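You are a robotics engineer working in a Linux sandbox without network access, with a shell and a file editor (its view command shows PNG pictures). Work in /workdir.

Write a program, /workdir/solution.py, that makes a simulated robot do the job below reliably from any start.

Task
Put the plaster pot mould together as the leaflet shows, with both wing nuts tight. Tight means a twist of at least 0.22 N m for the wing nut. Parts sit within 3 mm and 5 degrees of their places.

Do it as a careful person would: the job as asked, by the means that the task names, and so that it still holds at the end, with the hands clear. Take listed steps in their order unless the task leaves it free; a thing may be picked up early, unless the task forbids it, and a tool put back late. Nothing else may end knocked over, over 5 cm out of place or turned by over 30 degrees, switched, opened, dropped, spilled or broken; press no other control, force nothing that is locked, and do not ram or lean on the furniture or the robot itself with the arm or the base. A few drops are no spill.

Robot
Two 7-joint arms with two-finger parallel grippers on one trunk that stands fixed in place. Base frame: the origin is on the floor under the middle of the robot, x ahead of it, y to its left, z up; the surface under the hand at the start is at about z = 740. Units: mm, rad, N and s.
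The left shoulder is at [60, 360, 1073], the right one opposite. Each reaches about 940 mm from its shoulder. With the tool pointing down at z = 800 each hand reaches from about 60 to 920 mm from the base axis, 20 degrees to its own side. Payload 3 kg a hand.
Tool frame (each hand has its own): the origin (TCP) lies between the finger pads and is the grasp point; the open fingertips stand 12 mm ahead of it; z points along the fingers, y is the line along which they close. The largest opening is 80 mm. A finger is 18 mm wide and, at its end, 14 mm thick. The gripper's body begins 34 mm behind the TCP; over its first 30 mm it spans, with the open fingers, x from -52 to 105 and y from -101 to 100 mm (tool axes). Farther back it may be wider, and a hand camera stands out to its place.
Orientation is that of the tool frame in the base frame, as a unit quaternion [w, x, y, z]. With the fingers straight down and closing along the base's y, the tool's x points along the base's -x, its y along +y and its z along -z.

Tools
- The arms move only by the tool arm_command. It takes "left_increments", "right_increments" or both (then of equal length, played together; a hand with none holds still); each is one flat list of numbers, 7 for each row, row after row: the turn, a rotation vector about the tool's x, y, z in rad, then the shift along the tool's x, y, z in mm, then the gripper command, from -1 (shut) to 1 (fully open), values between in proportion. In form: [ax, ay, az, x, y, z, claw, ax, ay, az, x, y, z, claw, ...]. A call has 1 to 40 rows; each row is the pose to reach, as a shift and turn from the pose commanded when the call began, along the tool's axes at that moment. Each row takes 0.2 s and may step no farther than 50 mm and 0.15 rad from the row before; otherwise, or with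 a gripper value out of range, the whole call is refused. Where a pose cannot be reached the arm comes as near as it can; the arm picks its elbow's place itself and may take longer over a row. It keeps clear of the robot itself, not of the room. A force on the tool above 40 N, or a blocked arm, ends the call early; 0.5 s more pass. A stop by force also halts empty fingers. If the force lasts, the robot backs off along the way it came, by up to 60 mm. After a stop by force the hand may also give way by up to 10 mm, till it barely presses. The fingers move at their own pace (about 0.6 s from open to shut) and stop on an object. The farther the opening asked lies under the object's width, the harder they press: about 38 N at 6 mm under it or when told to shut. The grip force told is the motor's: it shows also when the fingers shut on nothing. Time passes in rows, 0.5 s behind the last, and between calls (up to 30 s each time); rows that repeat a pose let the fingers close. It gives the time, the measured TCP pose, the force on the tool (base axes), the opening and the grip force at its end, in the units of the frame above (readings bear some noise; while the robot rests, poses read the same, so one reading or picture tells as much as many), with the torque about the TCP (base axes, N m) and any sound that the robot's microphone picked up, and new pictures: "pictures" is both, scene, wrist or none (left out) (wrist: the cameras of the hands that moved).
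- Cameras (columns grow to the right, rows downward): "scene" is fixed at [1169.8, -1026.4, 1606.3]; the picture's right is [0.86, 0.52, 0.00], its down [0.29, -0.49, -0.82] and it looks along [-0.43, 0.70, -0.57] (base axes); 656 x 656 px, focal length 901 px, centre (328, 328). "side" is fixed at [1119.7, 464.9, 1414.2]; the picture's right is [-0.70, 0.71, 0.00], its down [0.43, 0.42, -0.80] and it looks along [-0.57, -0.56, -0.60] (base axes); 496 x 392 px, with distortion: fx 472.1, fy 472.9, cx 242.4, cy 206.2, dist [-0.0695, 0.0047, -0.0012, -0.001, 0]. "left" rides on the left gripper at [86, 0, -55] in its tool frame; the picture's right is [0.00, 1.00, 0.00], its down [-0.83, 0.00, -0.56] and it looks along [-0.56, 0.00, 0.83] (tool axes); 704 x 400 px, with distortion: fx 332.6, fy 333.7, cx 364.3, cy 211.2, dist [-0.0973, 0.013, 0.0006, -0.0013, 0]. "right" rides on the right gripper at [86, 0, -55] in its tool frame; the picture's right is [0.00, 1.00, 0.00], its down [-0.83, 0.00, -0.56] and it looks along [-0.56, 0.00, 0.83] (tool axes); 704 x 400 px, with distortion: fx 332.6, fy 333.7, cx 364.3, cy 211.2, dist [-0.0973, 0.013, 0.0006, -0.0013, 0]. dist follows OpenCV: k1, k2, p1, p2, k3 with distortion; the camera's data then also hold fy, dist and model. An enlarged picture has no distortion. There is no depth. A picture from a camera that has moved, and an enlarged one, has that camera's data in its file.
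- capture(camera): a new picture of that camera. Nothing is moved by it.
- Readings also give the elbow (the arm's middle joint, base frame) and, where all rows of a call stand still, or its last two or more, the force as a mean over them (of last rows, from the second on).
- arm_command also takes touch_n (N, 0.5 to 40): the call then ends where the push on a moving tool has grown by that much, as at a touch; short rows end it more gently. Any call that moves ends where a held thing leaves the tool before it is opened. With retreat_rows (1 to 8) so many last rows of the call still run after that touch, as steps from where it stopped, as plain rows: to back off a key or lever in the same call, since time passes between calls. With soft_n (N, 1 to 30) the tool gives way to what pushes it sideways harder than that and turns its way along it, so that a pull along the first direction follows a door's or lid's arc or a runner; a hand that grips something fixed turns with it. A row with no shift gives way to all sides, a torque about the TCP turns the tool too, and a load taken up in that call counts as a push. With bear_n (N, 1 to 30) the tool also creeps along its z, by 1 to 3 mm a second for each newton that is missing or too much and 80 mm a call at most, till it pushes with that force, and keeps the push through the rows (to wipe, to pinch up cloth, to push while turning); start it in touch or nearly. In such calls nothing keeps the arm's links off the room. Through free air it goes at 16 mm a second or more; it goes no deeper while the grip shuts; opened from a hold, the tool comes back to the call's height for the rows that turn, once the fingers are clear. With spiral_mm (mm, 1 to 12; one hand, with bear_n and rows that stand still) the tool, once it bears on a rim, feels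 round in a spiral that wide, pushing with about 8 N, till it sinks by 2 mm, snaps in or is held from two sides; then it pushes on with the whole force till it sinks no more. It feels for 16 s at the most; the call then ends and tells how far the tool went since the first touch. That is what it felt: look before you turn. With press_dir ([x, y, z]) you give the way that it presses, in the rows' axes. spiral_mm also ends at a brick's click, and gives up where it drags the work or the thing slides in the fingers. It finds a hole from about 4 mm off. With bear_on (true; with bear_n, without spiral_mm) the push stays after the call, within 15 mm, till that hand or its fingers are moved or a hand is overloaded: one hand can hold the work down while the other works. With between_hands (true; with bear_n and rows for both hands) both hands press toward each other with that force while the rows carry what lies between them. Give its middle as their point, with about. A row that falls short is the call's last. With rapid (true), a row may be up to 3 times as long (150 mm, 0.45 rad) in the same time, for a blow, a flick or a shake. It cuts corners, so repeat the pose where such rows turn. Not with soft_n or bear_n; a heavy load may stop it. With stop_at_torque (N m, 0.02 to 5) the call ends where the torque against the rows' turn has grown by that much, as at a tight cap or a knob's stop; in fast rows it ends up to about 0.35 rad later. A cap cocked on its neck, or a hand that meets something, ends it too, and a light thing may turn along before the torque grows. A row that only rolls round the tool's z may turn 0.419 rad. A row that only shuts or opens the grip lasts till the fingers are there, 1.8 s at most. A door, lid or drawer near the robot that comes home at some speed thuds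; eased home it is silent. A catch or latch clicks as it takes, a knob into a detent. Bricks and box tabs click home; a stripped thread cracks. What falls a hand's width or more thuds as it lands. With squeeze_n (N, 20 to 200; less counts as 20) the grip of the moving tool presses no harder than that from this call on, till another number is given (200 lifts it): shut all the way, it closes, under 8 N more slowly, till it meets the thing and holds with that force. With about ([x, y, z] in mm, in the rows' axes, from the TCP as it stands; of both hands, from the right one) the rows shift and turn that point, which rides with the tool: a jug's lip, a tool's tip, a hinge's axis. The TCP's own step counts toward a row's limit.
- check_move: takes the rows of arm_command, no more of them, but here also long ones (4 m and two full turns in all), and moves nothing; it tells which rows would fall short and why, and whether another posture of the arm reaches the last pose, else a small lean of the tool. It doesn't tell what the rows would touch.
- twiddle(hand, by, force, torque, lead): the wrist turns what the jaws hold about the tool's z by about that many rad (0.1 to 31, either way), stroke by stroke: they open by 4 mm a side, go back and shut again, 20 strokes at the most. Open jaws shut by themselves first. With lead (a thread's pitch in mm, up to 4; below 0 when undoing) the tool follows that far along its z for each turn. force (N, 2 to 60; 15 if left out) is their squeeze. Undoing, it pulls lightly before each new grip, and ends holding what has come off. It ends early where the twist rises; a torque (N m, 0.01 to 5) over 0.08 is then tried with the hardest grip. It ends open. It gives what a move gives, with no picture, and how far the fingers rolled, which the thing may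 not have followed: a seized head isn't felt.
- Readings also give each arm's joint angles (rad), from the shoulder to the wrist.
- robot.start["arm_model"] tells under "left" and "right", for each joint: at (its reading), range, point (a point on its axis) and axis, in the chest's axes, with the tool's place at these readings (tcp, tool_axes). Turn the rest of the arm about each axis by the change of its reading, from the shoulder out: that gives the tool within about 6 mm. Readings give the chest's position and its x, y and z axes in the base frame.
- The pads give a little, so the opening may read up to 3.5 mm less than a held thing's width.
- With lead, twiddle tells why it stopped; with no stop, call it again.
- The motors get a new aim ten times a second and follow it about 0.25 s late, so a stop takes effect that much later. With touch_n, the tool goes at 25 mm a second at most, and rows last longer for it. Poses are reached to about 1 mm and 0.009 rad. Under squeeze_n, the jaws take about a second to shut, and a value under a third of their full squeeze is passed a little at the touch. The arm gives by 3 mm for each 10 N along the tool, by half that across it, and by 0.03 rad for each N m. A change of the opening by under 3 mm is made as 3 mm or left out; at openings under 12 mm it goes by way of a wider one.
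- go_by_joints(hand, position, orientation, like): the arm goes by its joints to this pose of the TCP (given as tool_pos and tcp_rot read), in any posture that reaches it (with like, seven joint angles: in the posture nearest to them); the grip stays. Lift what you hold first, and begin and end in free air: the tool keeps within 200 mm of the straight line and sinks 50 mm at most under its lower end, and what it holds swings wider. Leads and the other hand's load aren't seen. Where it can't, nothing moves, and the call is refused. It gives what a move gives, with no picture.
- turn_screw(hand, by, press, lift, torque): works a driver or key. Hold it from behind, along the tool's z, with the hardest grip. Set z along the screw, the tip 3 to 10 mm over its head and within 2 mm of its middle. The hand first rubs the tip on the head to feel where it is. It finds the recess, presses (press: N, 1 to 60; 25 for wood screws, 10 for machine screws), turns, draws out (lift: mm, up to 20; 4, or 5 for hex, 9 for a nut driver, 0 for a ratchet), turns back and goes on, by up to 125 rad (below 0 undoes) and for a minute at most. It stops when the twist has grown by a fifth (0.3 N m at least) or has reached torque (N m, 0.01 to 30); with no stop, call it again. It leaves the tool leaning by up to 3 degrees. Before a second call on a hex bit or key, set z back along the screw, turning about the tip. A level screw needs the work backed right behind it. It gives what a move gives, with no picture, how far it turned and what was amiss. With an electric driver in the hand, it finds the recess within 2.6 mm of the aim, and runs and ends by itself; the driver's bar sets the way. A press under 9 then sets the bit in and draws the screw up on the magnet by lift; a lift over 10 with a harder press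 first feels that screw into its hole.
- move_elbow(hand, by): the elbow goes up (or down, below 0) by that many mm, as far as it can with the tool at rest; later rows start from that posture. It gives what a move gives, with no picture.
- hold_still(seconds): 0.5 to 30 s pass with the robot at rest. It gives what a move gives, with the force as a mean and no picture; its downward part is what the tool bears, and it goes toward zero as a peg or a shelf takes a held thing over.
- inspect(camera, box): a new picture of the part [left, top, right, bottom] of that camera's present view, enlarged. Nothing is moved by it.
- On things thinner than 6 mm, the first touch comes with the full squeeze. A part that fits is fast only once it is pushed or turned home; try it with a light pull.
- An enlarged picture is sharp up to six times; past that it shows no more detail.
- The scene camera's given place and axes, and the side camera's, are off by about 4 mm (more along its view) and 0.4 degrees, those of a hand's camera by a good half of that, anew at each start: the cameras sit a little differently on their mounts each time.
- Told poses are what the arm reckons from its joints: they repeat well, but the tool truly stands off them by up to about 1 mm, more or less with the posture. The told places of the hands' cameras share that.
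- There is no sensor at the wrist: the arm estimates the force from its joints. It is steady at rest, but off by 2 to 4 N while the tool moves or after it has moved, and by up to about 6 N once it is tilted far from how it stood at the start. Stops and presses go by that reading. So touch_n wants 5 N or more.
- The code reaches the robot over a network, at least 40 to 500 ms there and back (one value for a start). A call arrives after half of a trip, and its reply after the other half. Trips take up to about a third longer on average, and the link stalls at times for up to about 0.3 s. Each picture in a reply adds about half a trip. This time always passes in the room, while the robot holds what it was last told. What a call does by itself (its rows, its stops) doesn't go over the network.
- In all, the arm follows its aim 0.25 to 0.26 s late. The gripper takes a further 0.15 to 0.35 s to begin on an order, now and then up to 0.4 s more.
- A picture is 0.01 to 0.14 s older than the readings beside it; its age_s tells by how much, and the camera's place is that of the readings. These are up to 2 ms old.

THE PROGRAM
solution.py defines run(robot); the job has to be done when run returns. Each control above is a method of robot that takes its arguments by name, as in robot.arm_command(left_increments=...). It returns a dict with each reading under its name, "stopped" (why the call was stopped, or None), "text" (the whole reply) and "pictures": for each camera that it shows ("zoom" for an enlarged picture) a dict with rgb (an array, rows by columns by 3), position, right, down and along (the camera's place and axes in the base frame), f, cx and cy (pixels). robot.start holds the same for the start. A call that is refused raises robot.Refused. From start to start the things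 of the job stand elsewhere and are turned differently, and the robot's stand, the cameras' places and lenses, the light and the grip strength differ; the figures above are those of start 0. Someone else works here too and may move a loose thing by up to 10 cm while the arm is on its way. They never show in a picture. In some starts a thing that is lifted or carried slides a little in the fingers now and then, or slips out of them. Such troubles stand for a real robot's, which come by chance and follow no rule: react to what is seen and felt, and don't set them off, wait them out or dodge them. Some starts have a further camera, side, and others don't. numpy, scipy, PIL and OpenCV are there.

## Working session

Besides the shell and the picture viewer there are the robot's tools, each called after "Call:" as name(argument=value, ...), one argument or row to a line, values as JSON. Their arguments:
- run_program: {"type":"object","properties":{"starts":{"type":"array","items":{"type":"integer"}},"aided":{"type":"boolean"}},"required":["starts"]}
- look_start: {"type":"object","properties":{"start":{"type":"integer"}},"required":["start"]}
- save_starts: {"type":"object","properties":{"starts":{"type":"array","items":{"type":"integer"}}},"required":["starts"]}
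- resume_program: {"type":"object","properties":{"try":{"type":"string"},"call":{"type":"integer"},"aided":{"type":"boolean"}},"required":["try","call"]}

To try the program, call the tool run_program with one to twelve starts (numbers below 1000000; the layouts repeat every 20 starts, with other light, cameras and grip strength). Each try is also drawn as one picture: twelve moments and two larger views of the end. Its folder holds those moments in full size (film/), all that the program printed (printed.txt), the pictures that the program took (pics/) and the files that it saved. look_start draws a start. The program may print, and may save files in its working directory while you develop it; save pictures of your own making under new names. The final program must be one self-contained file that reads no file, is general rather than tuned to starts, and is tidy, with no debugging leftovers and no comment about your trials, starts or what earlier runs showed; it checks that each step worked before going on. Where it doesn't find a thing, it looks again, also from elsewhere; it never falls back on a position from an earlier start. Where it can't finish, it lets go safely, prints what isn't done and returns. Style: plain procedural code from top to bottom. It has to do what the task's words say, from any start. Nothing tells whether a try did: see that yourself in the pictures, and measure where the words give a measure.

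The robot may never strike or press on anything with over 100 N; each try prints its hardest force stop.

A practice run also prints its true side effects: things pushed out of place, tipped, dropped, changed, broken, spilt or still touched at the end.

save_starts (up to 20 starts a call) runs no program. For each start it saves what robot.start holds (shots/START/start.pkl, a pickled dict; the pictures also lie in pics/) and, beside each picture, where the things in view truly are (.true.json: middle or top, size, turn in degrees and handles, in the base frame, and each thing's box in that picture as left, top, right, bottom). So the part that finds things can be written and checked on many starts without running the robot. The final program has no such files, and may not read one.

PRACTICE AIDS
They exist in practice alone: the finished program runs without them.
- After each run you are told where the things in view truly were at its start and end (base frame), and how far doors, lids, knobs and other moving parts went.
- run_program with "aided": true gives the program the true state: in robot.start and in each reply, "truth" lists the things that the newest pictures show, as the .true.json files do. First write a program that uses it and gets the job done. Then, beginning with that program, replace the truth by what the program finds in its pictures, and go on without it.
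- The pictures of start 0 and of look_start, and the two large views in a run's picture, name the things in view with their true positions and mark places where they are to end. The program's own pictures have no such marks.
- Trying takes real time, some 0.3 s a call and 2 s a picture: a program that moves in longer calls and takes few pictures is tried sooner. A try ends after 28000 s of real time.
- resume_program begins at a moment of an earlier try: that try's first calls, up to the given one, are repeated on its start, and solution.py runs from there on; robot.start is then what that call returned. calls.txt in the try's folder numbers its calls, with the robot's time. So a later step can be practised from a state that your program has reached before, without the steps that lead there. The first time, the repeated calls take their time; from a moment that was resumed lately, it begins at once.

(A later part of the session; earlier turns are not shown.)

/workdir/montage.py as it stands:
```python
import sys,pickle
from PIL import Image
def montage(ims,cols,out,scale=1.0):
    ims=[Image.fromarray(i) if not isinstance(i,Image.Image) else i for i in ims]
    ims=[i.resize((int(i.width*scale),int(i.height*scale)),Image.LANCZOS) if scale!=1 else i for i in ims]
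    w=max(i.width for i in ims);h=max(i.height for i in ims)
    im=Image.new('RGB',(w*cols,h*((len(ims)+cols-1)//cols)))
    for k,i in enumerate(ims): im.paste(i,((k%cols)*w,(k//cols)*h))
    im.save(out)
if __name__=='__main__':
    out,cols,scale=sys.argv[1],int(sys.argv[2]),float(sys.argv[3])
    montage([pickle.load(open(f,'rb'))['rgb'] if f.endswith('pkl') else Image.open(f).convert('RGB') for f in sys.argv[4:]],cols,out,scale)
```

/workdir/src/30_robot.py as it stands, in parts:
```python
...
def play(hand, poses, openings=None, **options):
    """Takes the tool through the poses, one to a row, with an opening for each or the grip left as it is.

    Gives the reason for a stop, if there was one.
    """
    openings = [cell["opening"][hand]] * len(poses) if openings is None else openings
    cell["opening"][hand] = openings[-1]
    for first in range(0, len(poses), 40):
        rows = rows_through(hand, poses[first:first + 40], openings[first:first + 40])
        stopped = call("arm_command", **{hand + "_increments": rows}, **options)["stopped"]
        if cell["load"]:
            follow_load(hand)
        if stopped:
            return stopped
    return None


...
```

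```bash
cd /workdir && grep -v "survey\|calibrate" runs/024_start5/log.txt | sed 's/ all \[.*//' | cut -c1-170 | awk '/screw_on/{f=1} f' | grep -v "mould base" | head -190
```

```text
121 t508 checkpoint screw_on calls 288
122 t515 close nut [ 653.74 -189.12 747.96] yaw -105.1 lean 0.6 merit 1.07 shown 0.45
123 t515 plan r w19 g[ 0. 0. 15.] pitch -1>0 roll -0.2>1.4 FINAL [587. 108. 847.] lean 0
124 t520 refit nut [ 653.44 -189.76 749.09] yaw -105.6 lean 0.5 q 0.67 by [-0.3 -0.64 -0.11]
125 t525 gripped p [ 653.4 -189.8 763.3] F [ 0.6 1. -0.6] Tz 0.10 gap 17.0 short 0.79 width 19.0
>>> Trying again: the nut slipped out of the fingers.
126 t526 checkpoint screw_on calls 300
127 t533 close base [650.14 59.13 739.6 ] yaw 142.4 lean 0.2 merit inf shown 0.78
128 t542 close nut [ 649.17 -192.52 747.97] yaw 52.9 lean 0.5 merit 1.06 shown 0.57
129 t542 plan r w19 g[ 0. 0. 15.] pitch 1>-0 roll 0.1>-1.0 FINAL [587. 108. 847.] lean 0
130 t547 refit nut [ 648.74 -193.06 749.02] yaw 53.1 lean 0.7 q 0.67 by [-0.43 -0.54 -0.16]
131 t553 gripped p [ 649.4 -192.7 763.1] F [ 0.4 -0.3 -2.9] Tz 0.01 gap 17.0 short 0.86 width 19.0
132 t561 refit nut [587.16 108. 881.75] yaw -142.6 lean 0.8 q 0.68 by [-0.51 -0.25 -0.66]
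134 t565 refit nut [587.96 108.44 854.17] yaw -142.7 lean 0.2 q 0.65 by [0.04 0.08 0.01]
136 t569 touch p [587.2 108.5 861.6] F [-4.2 -0.7 2.9] Tz 0.09 gap 17.0 off [-0.51 0.18 0.16]
137 t575 thread nut [586.77 109.33 846.57] yaw -51.9 lean 0.7 p [586.8 109.2 861.3] F [-3.6 -1.4 3.8] Tz -0.03 gap 17.0 sank 0.3 angle 4.7 s None
138 t575 refit nut [586.8 109.21 846.37] yaw -52.6 lean 0.4 q 0.63 by [ 0.03 -0.11 -0.2 ]
139 t583 stroke p [587.6 111.5 858. ] F [-0.9 7. 1.3] Tz -0.19 gap 17.4 turned 3.14 high 6.53 s None
141 t583 nut nut [589.13 109.64 845.32] yaw 129.5 lean 0.2 q 0.63 high 5.84 off [-0.45 -0.18] lag 0.05
142 t591 stroke p [589.3 108.3 857.3] F [-3.1 3.3 -1.2] Tz 0.03 gap 17.4 turned 3.15 high 5.22 s None
143 t598 stroke p [592.4 105.1 859.4] F [ 1.5 -4.5 -1.7] Tz -0.06 gap 17.0 turned 3.15 high 4.59 s None
144 t606 stroke p [589.1 111.3 860. ] F [ 1.1 -3.8 0.9] Tz 0.04 gap 15.5 turned 3.14 high 3.96 s None
146 t606 nut nut [593. 110.22 844.31] yaw -38.4 lean 0.4 q 0.12 high 5.0 off [0.02 0.01] lag 0.26
>>> Trying again: a wing nut isn't to be seen on its stud.
147 t609 checkpoint screw_on calls 341
148 t616 close base [646.49 64.35 739.06] yaw 140.0 lean 0.3 merit inf shown 0.7
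150 t619 nut nut [585.29 115.93 843.1 ] yaw -30.0 lean 0.3 q 0.74 high 4.03 off [-0.43 -0.37] lag 0.4
151 t629 stroke p [585.6 116.4 857.3] F [-0.2 -1.8 -0.6] Tz -0.03 gap 17.0 turned 3.14 high 3.41 s None
152 t636 stroke p [585.5 116.8 857.5] F [-0.9 0.2 0.1] Tz -0.09 gap 17.0 turned 3.15 high 2.78 s None
153 t643 stroke p [584.8 117.6 856.7] F [-4.9 2.6 -1.1] Tz 0.07 gap 17.0 turned 3.15 high 2.16 s None
155 t643 nut nut [585.68 117.03 841.62] yaw 149.5 lean 0.3 q 0.67 high 2.2 off [-0.33 -0.32] lag 0.01
156 t650 stroke p [586. 117.7 856.7] F [-3.1 3.3 -1.6] Tz -0.11 gap 17.0 turned 3.15 high 1.58 s None
157 t658 stroke p [585.7 116.8 855.8] F [-2.7 4. 0.2] Tz -0.07 gap 17.0 turned 3.15 high 0.95 s None
158 t664 stroke p [586.7 117. 854.3] F [-2.4 3. -1.7] Tz 0.02 gap 17.0 turned 2.27 high 0.5 s None
160 t664 nut nut [588.05 117.46 839.67] yaw 19.3 lean 0.2 q 0.6 high 0.3 off [-0.15 -0.31] lag 0.03
161 t668 checkpoint screw_on calls 367
162 t676 close nut [ 707.55 -346.47 738.91] yaw -35.4 lean 0.2 merit 1.15 shown 0.63
163 t676 plan r w43 g[ 0. 0. 23.] pitch 0>0 roll -0.1>-0.6 stop [ 500. -270. 740.] lean 0
164 t681 refit nut [ 707.57 -346.62 739.76] yaw -35.4 lean 0.2 q 0.64 by [ 0.02 -0.14 -0.28]
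165 t687 gripped p [ 706.9 -346.6 762.9] F [ 0.7 1.3 -0.5] Tz -0.06 gap 41.8 short 0.84 width 42.6
166 t691 refit nut [ 498.84 -270.51 763.44] yaw 0.3 lean 0.5 q 0.7 by [-0.69 0.05 -1.63]
167 t698 down nut [ 500.38 -270.12 739.53] yaw 0.4 lean 0.1 p [ 500.2 -270.3 764.3] F [-0.9 0.6 -0.5] Tz 0.04 gap 41.8 short 2.56
168 t700 checkpoint screw_on calls 388
169 t707 close nut [ 500.1 -269.85 739. ] yaw 0.4 lean 0.4 merit 1.07 shown 0.58
170 t707 plan r w19 g[ 0. 0. 15.] pitch 0>-0 roll 1.0>-1.1 FINAL [709. 13. 847.] lean 0
171 t714 refit nut [ 499.48 -269.74 740.05] yaw 0.6 lean 0.4 q 0.56 by [-0.62 0.1 -0.02]
172 t721 gripped p [ 499.8 -269.6 754. ] F [ 0.4 1.2 -1.7] Tz -0.17 gap 17.0 short 0.75 width 19.0
173 t729 refit nut [708.37 12.74 881.42] yaw -160.7 lean 1.0 q 0.69 by [-0.54 -0.32 -0.82]
175 t730 refit nut [709.29 13.35 854.11] yaw -161.9 lean 0.2 q 0.66 by [0.3 0.12 0.19]
177 t734 touch p [708.8 12.7 861.5] F [-1.6 -1.7 3.6] Tz -0.09 gap 17.0 off [-0.03 -0.2 0.58]
178 t739 thread nut [708.64 12.95 846.51] yaw -69.3 lean 1.0 p [708.5 12.9 861.1] F [-1.5 -0.6 4.2] Tz -0.08 gap 17.0 sank 0.4 angle 4.68 s None
179 t739 refit nut [708.62 13. 846.03] yaw -66.9 lean 0.3 q 0.61 by [-0.03 0.05 -0.48]
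180 t748 stroke p [709.1 12.9 857.1] F [-1.8 -0.7 2.8] Tz -0.01 gap 17.4 turned 3.14 high 6.58 s None
182 t748 nut nut [709.24 12.62 844.85] yaw 111.8 lean 0.1 q 0.61 high 5.75 off [-0.56 -0.03] lag -0.02
183 t755 stroke p [709.7 13.7 856.1] F [-2.2 2. -0.2] Tz -0.02 gap 17.4 turned 3.15 high 5.13 s None
184 t762 stroke p [709.2 13.7 858.9] F [-0.1 4.2 -1.2] Tz 0.04 gap 17.0 turned 3.14 high 4.5 s None
185 t770 stroke p [710.3 13. 859. ] F [1.7 4.5 0.1] Tz -0.06 gap 17.0 turned 3.14 high 3.88 s None
187 t770 nut nut [711.26 10.65 843.32] yaw -66.4 lean 0.1 q 0.64 high 3.98 off [-0.65 -0.06] lag 0.04
188 t777 stroke p [711.9 9.4 857.7] F [ 0.2 2.7 -1.7] Tz -0.07 gap 17.0 turned 3.15 high 3.36 s None
189 t784 stroke p [713.7 6.6 857.7] F [ 1. -4.9 0.5] Tz -0.09 gap 17.0 turned 3.15 high 2.73 s None
190 t791 stroke p [711.6 10.9 857.1] F [ 3. -4.9 -0.4] Tz -0.06 gap 17.0 turned 3.15 high 2.1 s None
192 t791 nut nut [709.73 15.2 841.26] yaw 113.5 lean 0.5 q 0.63 high 2.04 off [-0.87 -0.14] lag 0.01
193 t799 stroke p [711.2 15.3 855.5] F [ 0.1 -4.3 -0.1] Tz -0.24 gap 17.0 turned 3.15 high 1.42 s None
194 t806 stroke p [709.5 16.2 855.6] F [-0.5 -3.5 0. ] Tz -0.03 gap 17.0 turned 3.15 high 0.79 s None
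195 t812 stroke p [710. 17.4 854.7] F [-1.3 0.2 -2.2] Tz -0.11 gap 17.0 turned 1.47 high 0.5 s None
197 t812 nut nut [709.91 17.37 839.26] yaw 29.8 lean 0.4 q 0.65 high 0.46 off [-0.42 0.35] lag 0.01
198 t816 checkpoint tighten_both calls 437
200 t822 nut nut [709.73 17.23 840.06] yaw 30.0 lean 0.7 q 0.67 high 1.29 off [-0.31 0.47] lag 0.01
201 t837 stroke p [709.7 16.8 854.5] F [ 0.1 -0.6 -1.7] Tz -0.07 gap 17.0 turned 1.55 high 0.98 s None
203 t837 nut nut [709.98 16.39 839.62] yaw -58.8 lean 0.3 q 0.63 high 0.77 off [-0.31 -0.18] lag -0.0
204 t837 tighten p [709.7 16.8 854.5] F [ 0.1 -0.6 -1.7] Tz -0.07 gap 17.0 total 1.55 lag 0.0
205 t854 stroke p [710. 16.7 854.7] F [-2.5 1.4 -0.7] Tz -0.04 gap 17.0 turned 1.54 high 0.46 s None
207 t854 nut nut [710.45 17. 838.93] yaw -145.9 lean 0.4 q 0.64 high -0.1 off [-0.46 0.39] lag 0.02
208 t854 tighten p [710. 16.7 854.7] F [-2.5 1.4 -0.7] Tz -0.04 gap 17.0 total 3.07 lag 0.02
209 t868 stroke p [711.5 15. 854.7] F [-0.8 -1.5 1.8] Tz 0.15 gap 15.9 turned 1.55 high -0.4 s None
211 t868 nut nut [710.87 15.92 839.23] yaw 150.5 lean 0.4 q 0.7 high 0.41 off [-0.46 -0.08] lag 0.44
212 t868 tighten p [711.5 15. 854.7] F [-0.8 -1.5 1.8] Tz 0.15 gap 15.9 total 4.18 lag 0.44
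213 t876 stroke p [711.4 16.5 854.2] F [ 0.3 -0.1 -0.6] Tz -0.05 gap 16.3 turned 0.5 high 0.31 s e commanded pose is now the measured one
215 t876 nut nut [711.49 16.54 839.4 ] yaw 147.5 lean 0.3 q 0.7 high 0.39 off [-0.47 -0.07] lag 0.45
216 t876 tighten p [711.4 16.5 854.2] F [ 0.3 -0.1 -0.6] Tz -0.05 gap 16.3 total 4.23 lag 0.45
218 t882 nut nut [589.49 120.49 840.22] yaw 19.9 lean 0.4 q 0.64 high 0.78 off [-0.27 0.44] lag -0.0
219 t899 stroke p [589. 119.5 855. ] F [ 0.2 -2.2 2.5] Tz 0.12 gap 17.0 turned 1.55 high 0.47 s None
221 t899 nut nut [589.04 119.53 839.78] yaw -68.3 lean 0.5 q 0.63 high 0.2 off [-0.97 -0.33] lag 0.01
222 t899 tighten p [589. 119.5 855. ] F [ 0.2 -2.2 2.5] Tz 0.12 gap 17.0 total 1.54 lag 0.01
223 t914 stroke p [590.4 120.8 855.8] F [-2.1 0.7 2.5] Tz -0.06 gap 15.5 turned 1.55 high -0.11 s None
225 t914 nut nut [590.99 121.11 838.55] yaw -132.6 lean 0.2 q 0.6 high -0.7 off [-0.34 0.23] lag 0.43
226 t914 tighten p [590.4 120.8 855.8] F [-2.1 0.7 2.5] Tz -0.06 gap 15.5 total 2.66 lag 0.42
227 t924 stroke p [591.7 120.5 853.7] F [ 0. 1.7 -1.1] Tz 0.04 gap 15.9 turned 0.44 high -0.79 s e commanded pose is now the measured one
229 t924 nut nut [591.55 120.39 839.66] yaw -135.1 lean 0.2 q 0.63 high 0.54 off [-0.31 0.23] lag 0.39
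230 t924 tighten p [591.7 120.5 853.7] F [ 0. 1.7 -1.1] Tz 0.04 gap 15.9 total 2.71 lag 0.39
232 t930 nut nut [712.83 16.01 839.74] yaw 147.5 lean 0.4 q 0.73 high 0.85 off [-0.33 -0.25] lag 0.0
233 t942 stroke p [712.8 15.9 855.9] F [ 0.7 -0.3 0.9] Tz 0.05 gap 15.5 turned 0.42 high 0.77 s e commanded pose is now the measured one
235 t942 nut nut [712.59 16.26 839.38] yaw 147.4 lean 0.3 q 0.69 high 0.37 off [-0.58 -0.16] lag 0.42
236 t942 tighten p [712.8 15.9 855.9] F [ 0.7 -0.3 0.9] Tz 0.05 gap 15.5 total 0.0 lag 0.42
237 t953 probe 0.000:0.05 0.002:0.24 0.013:0.18 0.024:0.22 0.034:0.05 0.050:0.18 0.061:0.27 0.075:0.28 0.085:0.27
>>> The mould is put together and both wing nuts are tight.
```

```bash
cd /workdir && awk '$1>=322 && $1<=368' runs/024_start5/trace.txt | sed 's/arm_command //; s/  */ /g' | cut -c1-220
```

```text
322 t564.9 right n2 p[587.6 108.4 868.9] q[ 0.46 0.74 0.32 1.55 -0.3 0.89 -2.9 ] F[ 0. -0.4 -1.2] T[-0.06 -0.05 -0.09] gap17.0 
324 t566.1 right n2 p[587.5 108.6 864.4] q[ 0.46 0.75 0.33 1.55 -0.29 0.89 -2.89] F[ 0.1 1.4 -3. ] T[-0.04 0.03 -0.19] gap17.0 
325 t567.1 right n2 p[587.2 107.6 864.4] q[ 0.46 0.74 0.33 1.56 -0.3 0.88 -2.9 ] F[ 0.8 0.5 -1.1] T[ 0.19 0.26 -0.18] gap17.0 
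326 t568.1 right n2 p[587.4 108.5 864.2] q[ 0.46 0.75 0.32 1.55 -0.3 0.88 -2.89] F[ 0.8 -0.3 0.1] T[0.05 0.18 0.05] gap17.0 
327 t569.4 right n4 {'touch_n': 7.0} p[587.2 108.5 861.6] q[ 0.46 0.76 0.33 1.54 -0.29 0.89 -2.9 ] F[-4.2 -0.7 2.9] T[-0.12 0.06 0.09] gap17.0 
328 t574.8 right n24 {'bear_n': 4} p[586.8 109.2 861.3] q[ 1.08 0.78 -0.44 1.54 0.39 0.9 1.42] F[-3.6 -1.4 3.8] T[ 0.01 0.05 -0.03] gap17.0 
330 t580.5 right n13 p[589.3 107.3 858.6] q[ 0.61 0.74 0.14 1.55 -0.14 0.87 -1.42] F[-0.7 -0.5 -1.3] T[ 0.03 0.23 -0.17] gap17.4 
331 t583.2 right n8 {'bear_n': 4} p[587.6 111.5 858. ] q[ 1.03 0.78 -0.38 1.53 0.34 0.89 1.46] F[-0.9 7. 1.3] T[-0.02 0.1 -0.19] gap17.4 
333 t588.8 right n13 p[591. 105.6 857.7] q[ 0.55 0.75 0.21 1.54 -0.19 0.88 -1.44] F[ 1.1 1.7 -0.2] T[-0.02 0.06 0.06] gap17.4 
334 t591.0 right n8 p[589.3 108.3 857.3] q[ 1.02 0.78 -0.37 1.53 0.34 0.9 1.43] F[-3.1 3.3 -1.2] T[0.13 0.16 0.03] gap17.4 
335 t596.0 right n13 p[591.2 106.8 859.8] q[ 0.56 0.74 0.2 1.54 -0.19 0.88 -1.43] F[-1.1 -1.1 -2.8] T[-0.03 0.42 -0.06] gap17.0 
336 t598.2 right n8 p[592.4 105.1 859.4] q[ 1.01 0.78 -0.36 1.53 0.31 0.9 1.44] F[ 1.5 -4.5 -1.7] T[-0.02 0.15 -0.06] gap17.0 
337 t603.4 right n13 p[587.9 111.7 859.1] q[ 0.55 0.75 0.22 1.53 -0.19 0.88 -1.42] F[-2.2 -0.1 -2.1] T[-0.12 0.24 -0.2 ] gap17.0 
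338 t605.6 right n8 p[589.1 111.3 860. ] q[ 1. 0.77 -0.34 1.52 0.31 0.9 1.45] F[ 1.1 -3.8 0.9] T[-0.09 0.08 0.04] gap15.5 
340 t607.2 right n2 p[588.4 112.4 859.1] q[ 1. 0.78 -0.34 1.52 0.31 0.9 1.45] F[1.1 0.3 0. ] T[ 0.01 0.13 -0.06] gap55.5 
341 t608.6 right n4 p[589.6 110.7 890.1] q[ 1.01 0.72 -0.35 1.52 0.29 0.94 1.46] F[ 0.4 2.2 -0.2] T[-0.26 0.1 0.04] gap55.5 
342 t611.6 right n11 p[ 532.3 57.9 1000.9] q[ 1.01 0.29 -0.29 1.91 0.03 0.88 0.72] F[ 0.7 0.3 -1.5] T[ 0.02 0.17 -0.06] gap79.9 
344 t615.7 right n17 p[ 654.8 -62.5 1002.1] q[ 0.57 0.4 -0.14 1.72 0.17 0.99 -1.22] F[ 0. -0.3 -0.8] T[ 0.05 0.06 -0.08] gap79.9 
346 t618.7 right n10 p[585. 116.6 886.4] q[ 0.75 0.69 -0.01 1.53 0.01 0.91 -1.49] F[ 0.7 1.6 -2.8] T[-0.19 0.15 0.02] gap55.9 
348 t620.5 right n5 p[586.1 115.7 879.8] q[ 0.68 0.71 0.07 1.53 -0.06 0.91 -1.85] F[ 0.5 1.1 -2.1] T[-0.04 -0.01 0.1 ] gap55.9 
349 t621.5 right n2 p[585.3 117.1 880. ] q[ 0.68 0.71 0.07 1.52 -0.06 0.91 -1.85] F[ 0.9 0.8 -1.7] T[0.04 0.08 0.04] gap55.9 
350 t622.5 right n2 p[586. 115.8 879.9] q[ 0.68 0.71 0.07 1.53 -0.06 0.91 -1.86] F[ 0.5 -0.4 -1.5] T[0.02 0.07 0.04] gap55.9 
351 t624.2 right n6 {'touch_n': 7.0} p[585.6 115.7 858.5] q[ 0.68 0.74 0.07 1.52 -0.06 0.88 -1.85] F[-0.5 0.6 -1.7] T[ 0.01 0.05 -0.04] gap55.9 
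352 t626.5 right n6 p[585.6 116.4 857.6] q[ 0.68 0.74 0.07 1.54 -0.06 0.86 -1.85] F[-1. -0.2 -1.4] T[-0.09 0.14 -0.04] gap17.0 
353 t628.6 right n8 p[585.6 116.4 857.3] q[ 1.13 0.82 -0.49 1.52 0.45 0.92 1.02] F[-0.2 -1.8 -0.6] T[ 0.2 0.17 -0.03] gap17.0 
354 t633.4 right n13 p[586. 116.6 857.9] q[ 0.69 0.75 0.05 1.52 -0.05 0.87 -1.85] F[ 0. -0.3 -0.2] T[-0.04 0.01 -0.16] gap17.0 
355 t635.6 right n8 p[585.5 116.8 857.5] q[ 1.13 0.82 -0.5 1.51 0.46 0.93 1.02] F[-0.9 0.2 0.1] T[-0.22 0.05 -0.09] gap17.0 
356 t640.4 right n13 p[586.2 116. 857. ] q[ 0.68 0.74 0.07 1.53 -0.07 0.86 -1.84] F[ 1.2 2.1 -0.2] T[-0.14 0.28 -0.1 ] gap17.0 
357 t642.6 right n8 p[584.8 117.6 856.7] q[ 1.14 0.82 -0.5 1.51 0.45 0.92 1.02] F[-4.9 2.6 -1.1] T[-0.13 0.08 0.07] gap17.0 
359 t648.0 right n13 p[587.2 116.1 856.5] q[ 0.67 0.75 0.07 1.52 -0.06 0.87 -1.85] F[-0.2 0.3 -1.4] T[ 0.11 0.16 -0.12] gap17.0 
360 t650.2 right n8 p[586. 117.7 856.7] q[ 1.12 0.82 -0.49 1.5 0.46 0.93 1.02] F[-3.1 3.3 -1.6] T[-0.18 0.12 -0.11] gap17.0 
361 t655.4 right n13 p[586.9 115.8 856. ] q[ 0.68 0.75 0.07 1.52 -0.08 0.87 -1.83] F[1.9 1.6 0.9] T[ 0.1 0.07 -0.15] gap17.0 
362 t657.6 right n8 p[585.7 116.8 855.8] q[ 1.12 0.82 -0.49 1.51 0.44 0.93 1.04] F[-2.7 4. 0.2] T[-0.06 0.11 -0.07] gap17.0 
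363 t662.8 right n13 p[587.4 115.8 854.4] q[ 0.67 0.75 0.08 1.52 -0.08 0.87 -1.82] F[ 0.5 0.5 -0.4] T[ 0.05 0.32 -0.04] gap17.0 
364 t664.5 right n6 p[586.7 117. 854.3] q[ 0.99 0.78 -0.31 1.51 0.28 0.89 0.25] F[-2.4 3. -1.7] T[0. 0.08 0.02] gap17.0 
366 t666.4 right n2 p[587.4 115.6 855.2] q[ 0.98 0.78 -0.31 1.52 0.28 0.89 0.25] F[-0.2 0.9 -0.6] T[-0.05 -0.13 -0.02] gap56.2 
367 t667.8 right n4 p[587. 117.9 884.6] q[ 0.99 0.73 -0.32 1.51 0.27 0.93 0.26] F[ 0.2 1. -2.3] T[-0.05 0.03 -0.05] gap56.2 
368 t672.4 right n18 p[ 687. -359.4 841.2] q[ 0.36 0.57 -0.37 1.98 0.44 0.58 -0.83] F[ 2. 0.9 -1.5] T[-0.13 0.17 -0.06] gap79.9 
```

```bash
cd /workdir && grep -v "survey\|calibrate" runs/024_start0/log.txt | sed 's/ all \[.*//' | cut -c1-150 | grep -v "mould base" | awk 'NR>40' | head -150
```

```text
61 t304 checkpoint advance calls 150
62 t311 close pin [ 569.95 -284.39 754.12] yaw -162.6 lean 92.1 merit 1.11 shown 0.36
63 t311 plan r w12 g[ 9. 0. 30.] pitch 47>-45 roll -0.3>-0.5 FINAL [663. -79. 769.] lean 0
64 t317 refit pin [ 569.85 -284.92 756.05] yaw 89.8 lean 92.1 q 0.57 by [-0.1 -0.53 -0.35]
65 t323 gripped p [ 569.7 -254.2 764.4] F [-1.7 0. 3.1] Tz 0.26 gap 10.4 short 0.39 width 12
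66 t329 elbow p [663.2 -87.6 884.5] F [-1.2 1.2 -2.7] Tz -0.32 gap 10.4 drop 43.58 q [-0.55 0.83 0.95 1.98 0.29 0.42 -1.61]
67 t330 raised p [663.4 -87.2 884.9] F [-0.6 0.6 -1.4] Tz -0.34 gap 10.4 q [-0.19 0.61 0.56 1.93 0.85 0.58 -1.96] s None
68 t330 refit pin [663.98 -78.19 854.32] yaw -94.3 lean 0.6 q 0.5 by [-0.1 0.07 0.24]
70 t334 refit pin [663.15 -77.43 789.27] yaw -94.6 lean 1.1 q 0.58 by [-0.03 0.69 0.21]
72 t340 touch p [662.9 -88.8 800. ] F [-3. 0.3 2.4] Tz -0.25 gap 10.4 off [ 0.5 0.34 -0.21]
73 t352 refit pin [663.39 -79.75 769.57] yaw -94.8 lean 0.9 q 0.46 by [-0.84 -1.5 -0.36]
75 t352 sits pin [663.39 -79.75 769.57] yaw -94.8 lean 0.9 off [ 0.17 0.29 -0.6 ] share 0.3
76 t352 checkpoint advance calls 177
77 t368 close side [734.64 117.63 740.07] yaw 94.0 lean 90.0 merit 1.94 shown 0.86
78 t368 plan l w46 g[37. 26. 23.] pitch 52>-38 roll 2.5>0.4 stop [825. 195. 798.] lean 90
79 t378 refit side [734.34 117.53 739.5 ] yaw 94.2 lean 90.0 q 0.92 by [-0.3 -0.1 -0.54]
80 t386 gripped p [754.9 155.9 766.6] F [-0.5 2. 0.3] Tz -0.02 gap 45.9 short 0.4 width 46.0
81 t394 refit side [825.52 194.42 823.46] yaw 133.5 lean 89.9 q 0.81 by [-0.32 0.08 -0.35]
82 t401 down side [825.63 195.28 798.13] yaw 149.5 lean 90.0 p [790.8 188.5 835.2] F [-0.6 1.3 4.5] Tz 0.03 gap 45.9 short 3.0
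83 t404 checkpoint advance calls 199
84 t408 elbow p [748.8 149.5 930.9] F [2. 2.1 0. ] Tz 0.11 gap 79.9 drop 25.81 q [ 0.87 0.78 -0.73 1.51 0.5 0.98 0.57]
85 t410 raised p [748.9 150. 930.6] F [0.4 0.7 0. ] Tz 0.06 gap 79.9 q [ 0.55 0.66 -0.3 1.53 0.13 0.91 0.76] s None
86 t415 close side [825.42 195.41 798.16] yaw -174.0 lean 90.1 merit 1.82 shown 0.8
87 t415 plan l w29 g[ 2. 14. 38.] pitch 60>-30 roll -0.8>1.5 FINAL [639. -78. 782.] lean 0
88 t422 refit side [825.9 195.33 798.19] yaw -162.8 lean 90.2 q 0.92 by [ 0.48 -0.08 0.04]
89 t428 gripped p [795. 169.8 799.6] F [1. 0.1 4.2] Tz 0.06 gap 28.9 short 0.82 width 29.0
90 t436 refit side [638.96 -80.4 855.96] yaw 174.6 lean 0.1 q 0.7 by [ 0.48 0.12 -0.24]
92 t441 refit side [638.25 -81.19 796.17] yaw 175.6 lean 0.5 q 0.68 by [-0.22 0.51 -0.31]
94 t446 touch p [637.2 -92.6 819.6] F [1.2 1.6 6.4] Tz -0.22 gap 28.9 off [-0.11 -0.4 -0.41]
95 t461 refit side [639.81 -78.38 782.18] yaw 174.7 lean 0.5 q 0.76 by [-0.38 -0.38 0.63]
97 t461 sits side [639.81 -78.38 782.18] yaw 174.7 lean 0.5 off [ 0.51 0.67 -0.11] share 0.3
98 t461 checkpoint advance calls 227
99 t474 close side [ 493.47 -403.36 749.38] yaw 59.6 lean 10.3 merit 1.56 shown 0.34
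100 t474 plan r w14 g[-23. 22. 44.] pitch 9>7 roll -0.3>1.4 FINAL [640. -78. 782.] lean 0
101 t480 refit side [ 492.94 -403.68 750.05] yaw 59.5 lean 10.1 q 0.81 by [-0.52 -0.32 -0.92]
102 t486 gripped p [ 455.6 -412.7 789.5] F [-0.7 -0.3 1.4] Tz -0.09 gap 13.3 short 0.39 width 14.5
>>> Trying again: the side slipped out of the fingers.
103 t490 checkpoint advance calls 241
104 t500 close base [639.13 -78.28 739.53] yaw -5.2 lean 0.1 merit inf shown 0.45
105 t511 close side [ 488.98 -427.23 753.36] yaw -125.4 lean 88.3 merit 0.77 shown 0.21
106 t524 candidate side [ 470.13 -429.29 747.74] yaw 53.1 lean 5.2 merit 1.83
107 t536 close side [ 472.68 -432.39 746.13] yaw 53.3 lean 6.6 merit 1.57 shown 0.31
108 t536 plan r w14 g[-24. 22. 44.] pitch -7>-0 roll -0.4>1.4 FINAL [639. -78. 782.] lean 0
109 t542 refit side [ 472.49 -431.66 747.15] yaw 53.2 lean 6.5 q 0.83 by [-0.19 0.73 -0.82]
110 t551 gripped p [ 435.7 -438.8 788.8] F [-1.8 -0.6 0.1] Tz -0.06 gap 13.3 short 0.76 width 14.5
111 t557 refit side [639.79 -73.22 854.34] yaw -6.0 lean 1.9 q 0.76 by [ 0.23 -0.27 -1.4 ]
113 t562 refit side [639.7 -73.15 796.31] yaw -4.8 lean 0.4 q 0.82 by [-0.06 -0.03 -0.03]
115 t566 touch p [617.3 -52.4 827.9] F [0.3 0.6 3.9] Tz 0.04 gap 13.3 off [ 0.7 0.59 -0.32]
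116 t577 refit side [638.3 -77.43 781.98] yaw -5.0 lean 1.0 q 0.66 by [-1.66 -0.26 0.61]
118 t577 sits side [638.3 -77.43 781.98] yaw -5.0 lean 1.0 off [-0.36 0.81 0.78] share 0.5
119 t577 checkpoint advance calls 283
120 t586 elbow p [554.1 162.4 955.5] F [ 0. 0.2 -0.1] Tz -0.04 gap 79.9 drop 30.62 q [ 0.2 0.76 0.83 1.55 -0.82 1.04 -1.87]
121 t588 raised p [553.8 162.7 956. ] F [-1. 1. -0.4] Tz 0.04 gap 79.9 q [ 0.52 0.61 0.4 1.58 -0.48 0.91 -2.03] s None
122 t588 close plate [515.67 159.61 760.47] yaw 90.3 lean 0.3 merit 1.46 shown 0.34
123 t588 unreachable right [653.63 -78.93 841.69]
124 t588 unreachable right [653.63 -78.93 841.69]
125 t588 plan r w58 g[15. 0. 14.] pitch 0>-1 roll 0.1>-1.8 FINAL [639. -78. 827.] lean 1
126 t596 refit plate [514.93 160.09 760.72] yaw 90.4 lean 0.2 q 0.88 by [-0.74 0.48 -0.75]
127 t602 gripped p [514.9 174.9 775.8] F [-1.3 0.5 0.9] Tz -0.07 gap 57.7 short 0.32 width 58
>>> Trying again: the plate slipped out of the fingers.
128 t606 checkpoint advance calls 301
129 t616 close base [639.13 -77.63 739.82] yaw -5.3 lean 0.4 merit inf shown 0.57
130 t625 close plate [515.4 160.85 760.09] yaw 90.3 lean 0.4 merit 1.63 shown 0.22
131 t641 candidate plate [515.94 161.62 760.34] yaw -90.1 lean 1.2 merit 1.87
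132 t654 close plate [515.84 161.46 760.9 ] yaw -90.2 lean 0.0 merit 1.8 shown 0.81
133 t654 plan l w58 g[ 0. 0. 14.] pitch 0>0 roll -0.4>1.3 FINAL [639. -77. 828.] lean 0
134 t658 refit plate [516.14 161.33 760.59] yaw -90.3 lean 0.0 q 0.82 by [ 0.31 -0.13 -1.22]
135 t665 gripped p [516.3 161.1 776. ] F [ 0.6 -0.3 0.9] Tz 0.16 gap 57.7 short 0.49 width 58
136 t670 refit plate [644.63 -16.61 872.94] yaw -5.6 lean 0.8 q 0.85 by [-0.02 0.18 -0.25]
138 t674 refit plate [639.66 -78.22 857.53] yaw -5.0 lean 0.5 q 0.83 by [ 0.01 0.03 -0.02]
140 t681 touch p [640.9 -78.2 843.4] F [-1.1 -0.1 2.7] Tz 0.16 gap 57.7 off [ 0.59 -0.4 0.08]
141 t692 refit plate [641.12 -78.24 827.89] yaw -5.2 lean 0.2 q 0.85 by [ 0.46 -0.15 0.16]
143 t692 sits plate [641.12 -78.24 827.89] yaw -5.2 lean 0.2 off [ 0.59 -0.5 -0.31] share 0.37
144 t692 checkpoint screw_on calls 343
145 t701 close nut [593.51 232.02 748.67] yaw 133.6 lean 0.5 merit 1.06 shown 0.5
146 t701 plan l w19 g[ 0. 0. 15.] pitch -1>0 roll 0.2>-1.5 FINAL [561. -71. 848.] lean 0
147 t705 refit nut [593.6 232.14 748.64] yaw 133.5 lean 0.4 q 0.57 by [0.09 0.12 0.11]
148 t714 gripped p [593.1 231.7 763.7] F [-0.5 -0.7 -0.1] Tz 0.04 gap 17.0 short 1.07 width 19.0
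149 t719 refit nut [561.44 -71.37 883.79] yaw -140.6 lean 1.0 q 0.59 by [ 0.3 -0.59 0.15]
151 t722 refit nut [561.35 -70.66 854.61] yaw -140.3 lean 0.4 q 0.61 by [ 0.01 -0.09 0.02]
153 t729 touch p [560.9 -71.2 862.4] F [0.1 0.2 0.9] Tz 0.00 gap 17.0 off [-0.49 -0.28 0.47]
154 t734 thread nut [561.07 -71.4 846.71] yaw -49.4 lean 1.4 p [560.9 -71.4 861.6] F [-1. 2.6 2.4] Tz 0.04 gap 16.6 sank 0.8 angle 4.7 s None
155 t734 refit nut [561.21 -71.53 846.2 ] yaw -48.5 lean 0.8 q 0.57 by [ 0.14 -0.13 -0.51]
156 t743 stroke p [560.4 -70.9 858.9] F [-1.4 -0.2 2.5] Tz 0.07 gap 17.4 turned 3.14 high 6.04 s None
158 t743 nut nut [560.97 -71.6 845.6 ] yaw 132.5 lean 0.4 q 0.63 high 6.26 off [-0.14 -0.05] lag 0.02
159 t752 stroke p [560.4 -71.1 857.8] F [-7.7 4.4 1.3] Tz 0.23 gap 17.4 turned 3.15 high 5.64 s None
161 t752 nut nut [561.7 -72.58 844.78] yaw -47.5 lean 0.3 q 0.6 high 5.65 off [-0.01 0.05] lag -0.0
162 t761 stroke p [562.2 -72.7 858.7] F [-6.3 2.8 -0.3] Tz 0.02 gap 17.0 turned 3.15 high 5.03 s None
163 t769 stroke p [562.3 -73.6 858.7] F [-2.1 -0.2 -0.2] Tz 0.15 gap 17.0 turned 3.14 high 4.4 s None
164 t776 stroke p [560.9 -71.4 858.2] F [-3.3 3. 0.4] Tz 0.01 gap 16.6 turned 3.14 high 3.78 s None
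166 t776 nut nut [561.68 -72.39 843.01] yaw 131.4 lean 0.4 q 0.65 high 3.8 off [0.18 0.31] lag -0.01
167 t784 stroke p [561.3 -73.1 858.3] F [-6.2 3.1 0.4] Tz -0.10 gap 16.6 turned 3.15 high 3.17 s None
168 t792 stroke p [562.8 -72.6 856.8] F [-3.1 1.1 0.3] Tz 0.10 gap 17.0 turned 3.14 high 2.55 s None
169 t799 stroke p [561.7 -72.4 857.2] F [-2.3 5.3 -0.2] Tz -0.05 gap 16.6 turned 3.15 high 1.92 s None
171 t799 nut nut [561.67 -72.34 840.46] yaw -47.9 lean 0.3 q 0.62 high 1.25 off [-0.23 -0.58] lag 0.03
172 t808 stroke p [561.7 -72.4 855.1] F [-0.4 0.1 0.6] Tz -0.19 gap 17.0 turned 3.15 high 0.62 s None
173 t815 stroke p [562.1 -72.2 856.1] F [-1.7 0.2 1.8] Tz 0.03 gap 16.6 turned 0.62 high 0.5 s None
175 t815 nut nut [562.07 -71.51 840.7 ] yaw 97.2 lean 0.2 q 0.62 high 1.29 off [-0.07 -0.05] lag 0.02
176 t821 stroke p [562.5 -72.4 854. ] F [ 2.2 -2.2 4.6] Tz 0.02 gap 17.0 turned 2.56 high 0.78 s None
177 t828 stroke p [563.3 -70. 852.5] F [ 3.2 -2.2 3.5] Tz 0.10 gap 17.4 turned 1.41 high 0.5 s None
179 t828 nut nut [562.95 -70.47 839.89] yaw -130.2 lean 0.2 q 0.6 high 0.54 off [ 0.03 -0.2 ] lag 0.0
180 t833 checkpoint screw_on calls 400
181 t840 close nut [609.68 124.14 748.63] yaw -103.5 lean 0.4 merit 1.13 shown 0.57
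182 t845 plan r w19 g[ 0. 0. 15.] pitch -0>0 roll 0.2>1.3 FINAL [722. -85. 847.] lean 0
183 t852 refit nut [608.72 123.75 749.27] yaw -102.3 lean 0.2 q 0.66 by [-0.96 -0.39 -0.12]
184 t858 gripped p [608.7 124. 764.3] F [0.6 0.2 0.8] Tz -0.01 gap 16.6 short 0.69 width 19.0
>>> Trying again: the nut slipped out of the fingers.
185 t860 checkpoint screw_on calls 414
186 t869 close base [640.19 -78.24 739.84] yaw -4.8 lean 0.2 merit inf shown 0.54
187 t877 close nut [608.31 124. 748.48] yaw 77.4 lean 1.1 merit 0.92 shown 0.32
188 t877 unreachable right [720.26 -85.31 861.69]
189 t877 plan r w19 g[ 0. 0. 15.] pitch 1>0 roll 0.2>1.0 FINAL [720. -85. 847.] lean 0
190 t885 refit nut [608.08 123.51 749.2 ] yaw 77.4 lean 1.1 q 0.63 by [-0.23 -0.49 -0.2 ]
191 t891 gripped p [608.7 123.5 763.8] F [0. 0.2 0.7] Tz 0.02 gap 17.0 short 0.44 width 19.0
192 t897 refit nut [720.51 -85.65 878.9 ] yaw -171.3 lean 1.2 q 0.65 by [-0.06 0.54 -2.59]
194 t900 refit nut [720.3 -85.45 854.82] yaw -169.8 lean 0.7 q 0.64 by [0.09 0.02 0.02]
196 t905 touch p [721.3 -84.3 866.1] F [ 1.7 0.3 -0.2] Tz -0.23 gap 14.8 off [0.8 0.59 2.17]
197 t907 refit nut [720.12 -85. 854.52] yaw -169.9 lean 0.4 q 0.3 by [ 0.89 0.02 -1.75]
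>>> Trying again: the nut isn't to be seen in the fingers.
198 t915 refit nut [608.42 122.88 772.21] yaw 78.8 lean 3.1 q 0.32 by [-0.35 -0.9 -1.71]
199 t921 down nut [608.24 124.12 748.68] yaw 77.4 lean 1.3 p [608.4 124.8 767.6] F [-0.6 -1.6 4.2] Tz 0.10 gap 14.8 short 2.28
200 t942 close base [642.63 -78.31 740.52] yaw -4.8 lean 0.3 merit inf shown 0.73
201 t951 close nut [609.22 124.95 749.19] yaw -126.6 lean 0.2 merit 1.19 shown 0.61
202 t956 plan r w19 g[ 0. 0. 15.] pitch 0>-0 roll 0.6>1.3 FINAL [722. -85. 848.] lean 0
203 t963 refit nut [607.75 124.12 749.06] yaw -125.5 lean 0.2 q 0.66 by [-1.47 -0.83 -0.24]
204 t970 gripped p [608. 124. 763.7] F [-0.4 -0.3 0.9] Tz 0.03 gap 17.0 short 0.33 width 19.0
205 t977 refit nut [721.74 -84.62 882.14] yaw 9.0 lean 0.3 q 0.64 by [-0.64 0.35 -0.12]
207 t979 refit nut [722.28 -83.38 855.29] yaw 11.3 lean 0.8 q 0.62 by [ 0.17 -0.03 0.05]
209 t985 touch p [723. -83.8 864. ] F [-1.3 -1.8 -0.1] Tz 0.07 gap 15.5 off [ 0.94 -0.33 2.57]
210 t990 refit nut [721.97 -83.6 855.9 ] yaw 10.9 lean 0.3 q 0.3 by [ 1.46 0.49 -2.62]
>>> Trying again: the nut isn't to be seen in the fingers.
211 t998 travel p [612.1 130.4 861.9] F [-0.2 -2.9 -1.3] Tz -0.03 gap 16.3 goal [608.87 124.63 789. ] stopped stopped in row 23 (right hand): the forc
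>>> Trying again: the right hand didn't get where it was sent.
212 t1002 travel p [615.3 132.2 863. ] F [ 2.2 -2.5 0.1] Tz -0.01 gap 16.3 goal [608.87 124.63 789. ] stopped stopped in row 4 (right hand): the force
>>> Trying again: the right hand didn't get where it was sent.
213 t1005 travel p [615.8 131.9 863.5] F [ 1.7 -1.3 -3.8] Tz -0.04 gap 16.3 goal [608.87 124.63 789. ] stopped stopped in row 3 (right hand): the forc
>>> Trying again: the right hand didn't get where it was sent.
214 t1009 travel p [613.6 134.4 862. ] F [-1. -1.7 -7.2] Tz 0.05 gap 16.3 goal [608.87 124.63 789. ] stopped stopped in row 4 (right hand): the force 
>>> Trying again: the right hand didn't get where it was sent.
215 t1013 travel p [615.9 138.6 863.6] F [ 1.8 -0.3 -0.7] Tz 0.15 gap 16.3 goal [608.87 124.63 789. ] stopped stopped in row 4 (right hand): the force
>>> Trying again: the right hand didn't get where it was sent.
216 t1016 travel p [615.7 141.2 863.4] F [ 2.4 0.7 -2.5] Tz 0.10 gap 16.3 goal [608.87 124.63 789. ] stopped stopped in row 4 (right hand): the force 
>>> Trying again: the right hand didn't get where it was sent.
217 t1020 travel p [615.4 141.6 863.5] F [-1.9 -0.4 0.5] Tz 0.00 gap 16.3 goal [608.87 124.63 789. ] stopped stopped in row 4 (right hand): the force 
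>>> Trying again: the right hand didn't get where it was sent.
>>> Stopped, because it went wrong too often. Not done: nut, tightening.
218 t1022 travel p [613.7 144.2 862.8] F [ 0.8 -2.6 -0.5] Tz -0.08 gap 16.3 goal [608.87 124.63 789. ] stopped stopped in row 4 (right hand): the forc
>>> While clearing the hands: the right hand didn't get where it was sent.
```

```bash
cd /workdir && ls runs/024_start0/ | grep "n19[2-8]\|n20[5-9]\|n210" | grep jpg; python3 montage.py tmp/m.png 3 0.75 runs/024_start0/n192_0_nut.jpg runs/024_start0/n194_0_nut.jpg runs/024_start0/n197_0_nut.jpg runs/024_start0/n205_0_nut.jpg runs/024_start0/n207_0_nut.jpg runs/024_start0/n210_0_nut.jpg; awk '$2>="t897" && $2<"t999" && length($2)==6' runs/024_start0/trace.txt | sed 's/arm_command //; s/  */ /g; s/q\[[^]]*\]//' | cut -c1-200 | awk 'NR<12 || NR>36'
```

```text
n192_0_nut.jpg
n193_0_base.jpg
n194_0_nut.jpg
n195_0_base.jpg
n197_0_nut.jpg
n198_0_nut.jpg
n205_0_nut.jpg
n206_0_base.jpg
n207_0_nut.jpg
n208_0_base.jpg
n210_0_nut.jpg
433 t897.3 right n21 p[720.6 -85.9 896.1]  F[ 1.1 -0.2 -0.9] T[ 0.07 0.09 -0.05] gap16.3 
435 t899.5 right n4 p[720. -85.4 872. ]  F[-0.1 0.3 0.3] T[-0.24 -0.03 0.06] gap16.3 
437 t901.3 right n2 p[720.5 -84.4 867.2]  F[0.7 0.3 0.9] T[-0.14 0.17 0.01] gap16.3 
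438 t903.2 right n4 {'touch_n': 7.0} p[721.3 -84.4 866.1]  F[ 3.4 0.3 -0.2] T[-0.18 0.11 -0.23] gap15.2 stopped in row 4 (right hand): the force on the tool changed by as much as was asked; the comman
439 t904.7 right n3 {'touch_n': 7.0} p[721.3 -84.3 866.1]  F[ 1.7 0.3 -0.2] T[-0.3 0.19 -0.23] gap14.8 stopped in row 3 (right hand): the force on the tool changed by as much as was asked; the command
440 t906.1 right n3 p[721.8 -84.1 872.1]  F[0.9 0.2 0.2] T[-0.12 0.1 -0.08] gap14.8 
441 t907.3 right n2 p[720. -85. 871.7]  F[0.5 0.3 0.3] T[-0.1 0.1 -0.06] gap14.8 
443 t910.0 right n7 {'touch_n': 15} p[720. -85.2 886.3]  F[ 0. 1. -0.1] T[-0.26 0.03 -0.09] gap14.8 
444 t915.1 right n21 p[608.9 124.1 791.1]  F[-0.1 -0.6 -0.3] T[-0.02 -0.01 -0.09] gap14.8 
446 t917.1 right n3 p[608.4 125.1 776.9]  F[0.4 0. 0.9] T[-0.14 0.15 0.11] gap14.8 
447 t919.4 right n7 {'touch_n': 6} p[608.3 124.6 767.6]  F[-0.8 -0.2 0.3] T[-0.03 -0.22 0.04] gap14.8 stopped in row 7 (right hand): the force on the tool changed by as much as was asked; the commande
483 t992.5 right n6 {'touch_n': 15} p[721.6 -83.3 885.9]  F[-0.3 -1.5 -7.3] T[ 0.05 0.08 -0.2 ] gap15.2 
484 t997.9 right n24 p[612.1 130.4 861.9]  F[-0.2 -2.9 -1.3] T[ 0.13 0.15 -0.03] gap16.3 stopped in row 23 (right hand): the force on the tool passed its limit at 120 N (the readings are from after th
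```

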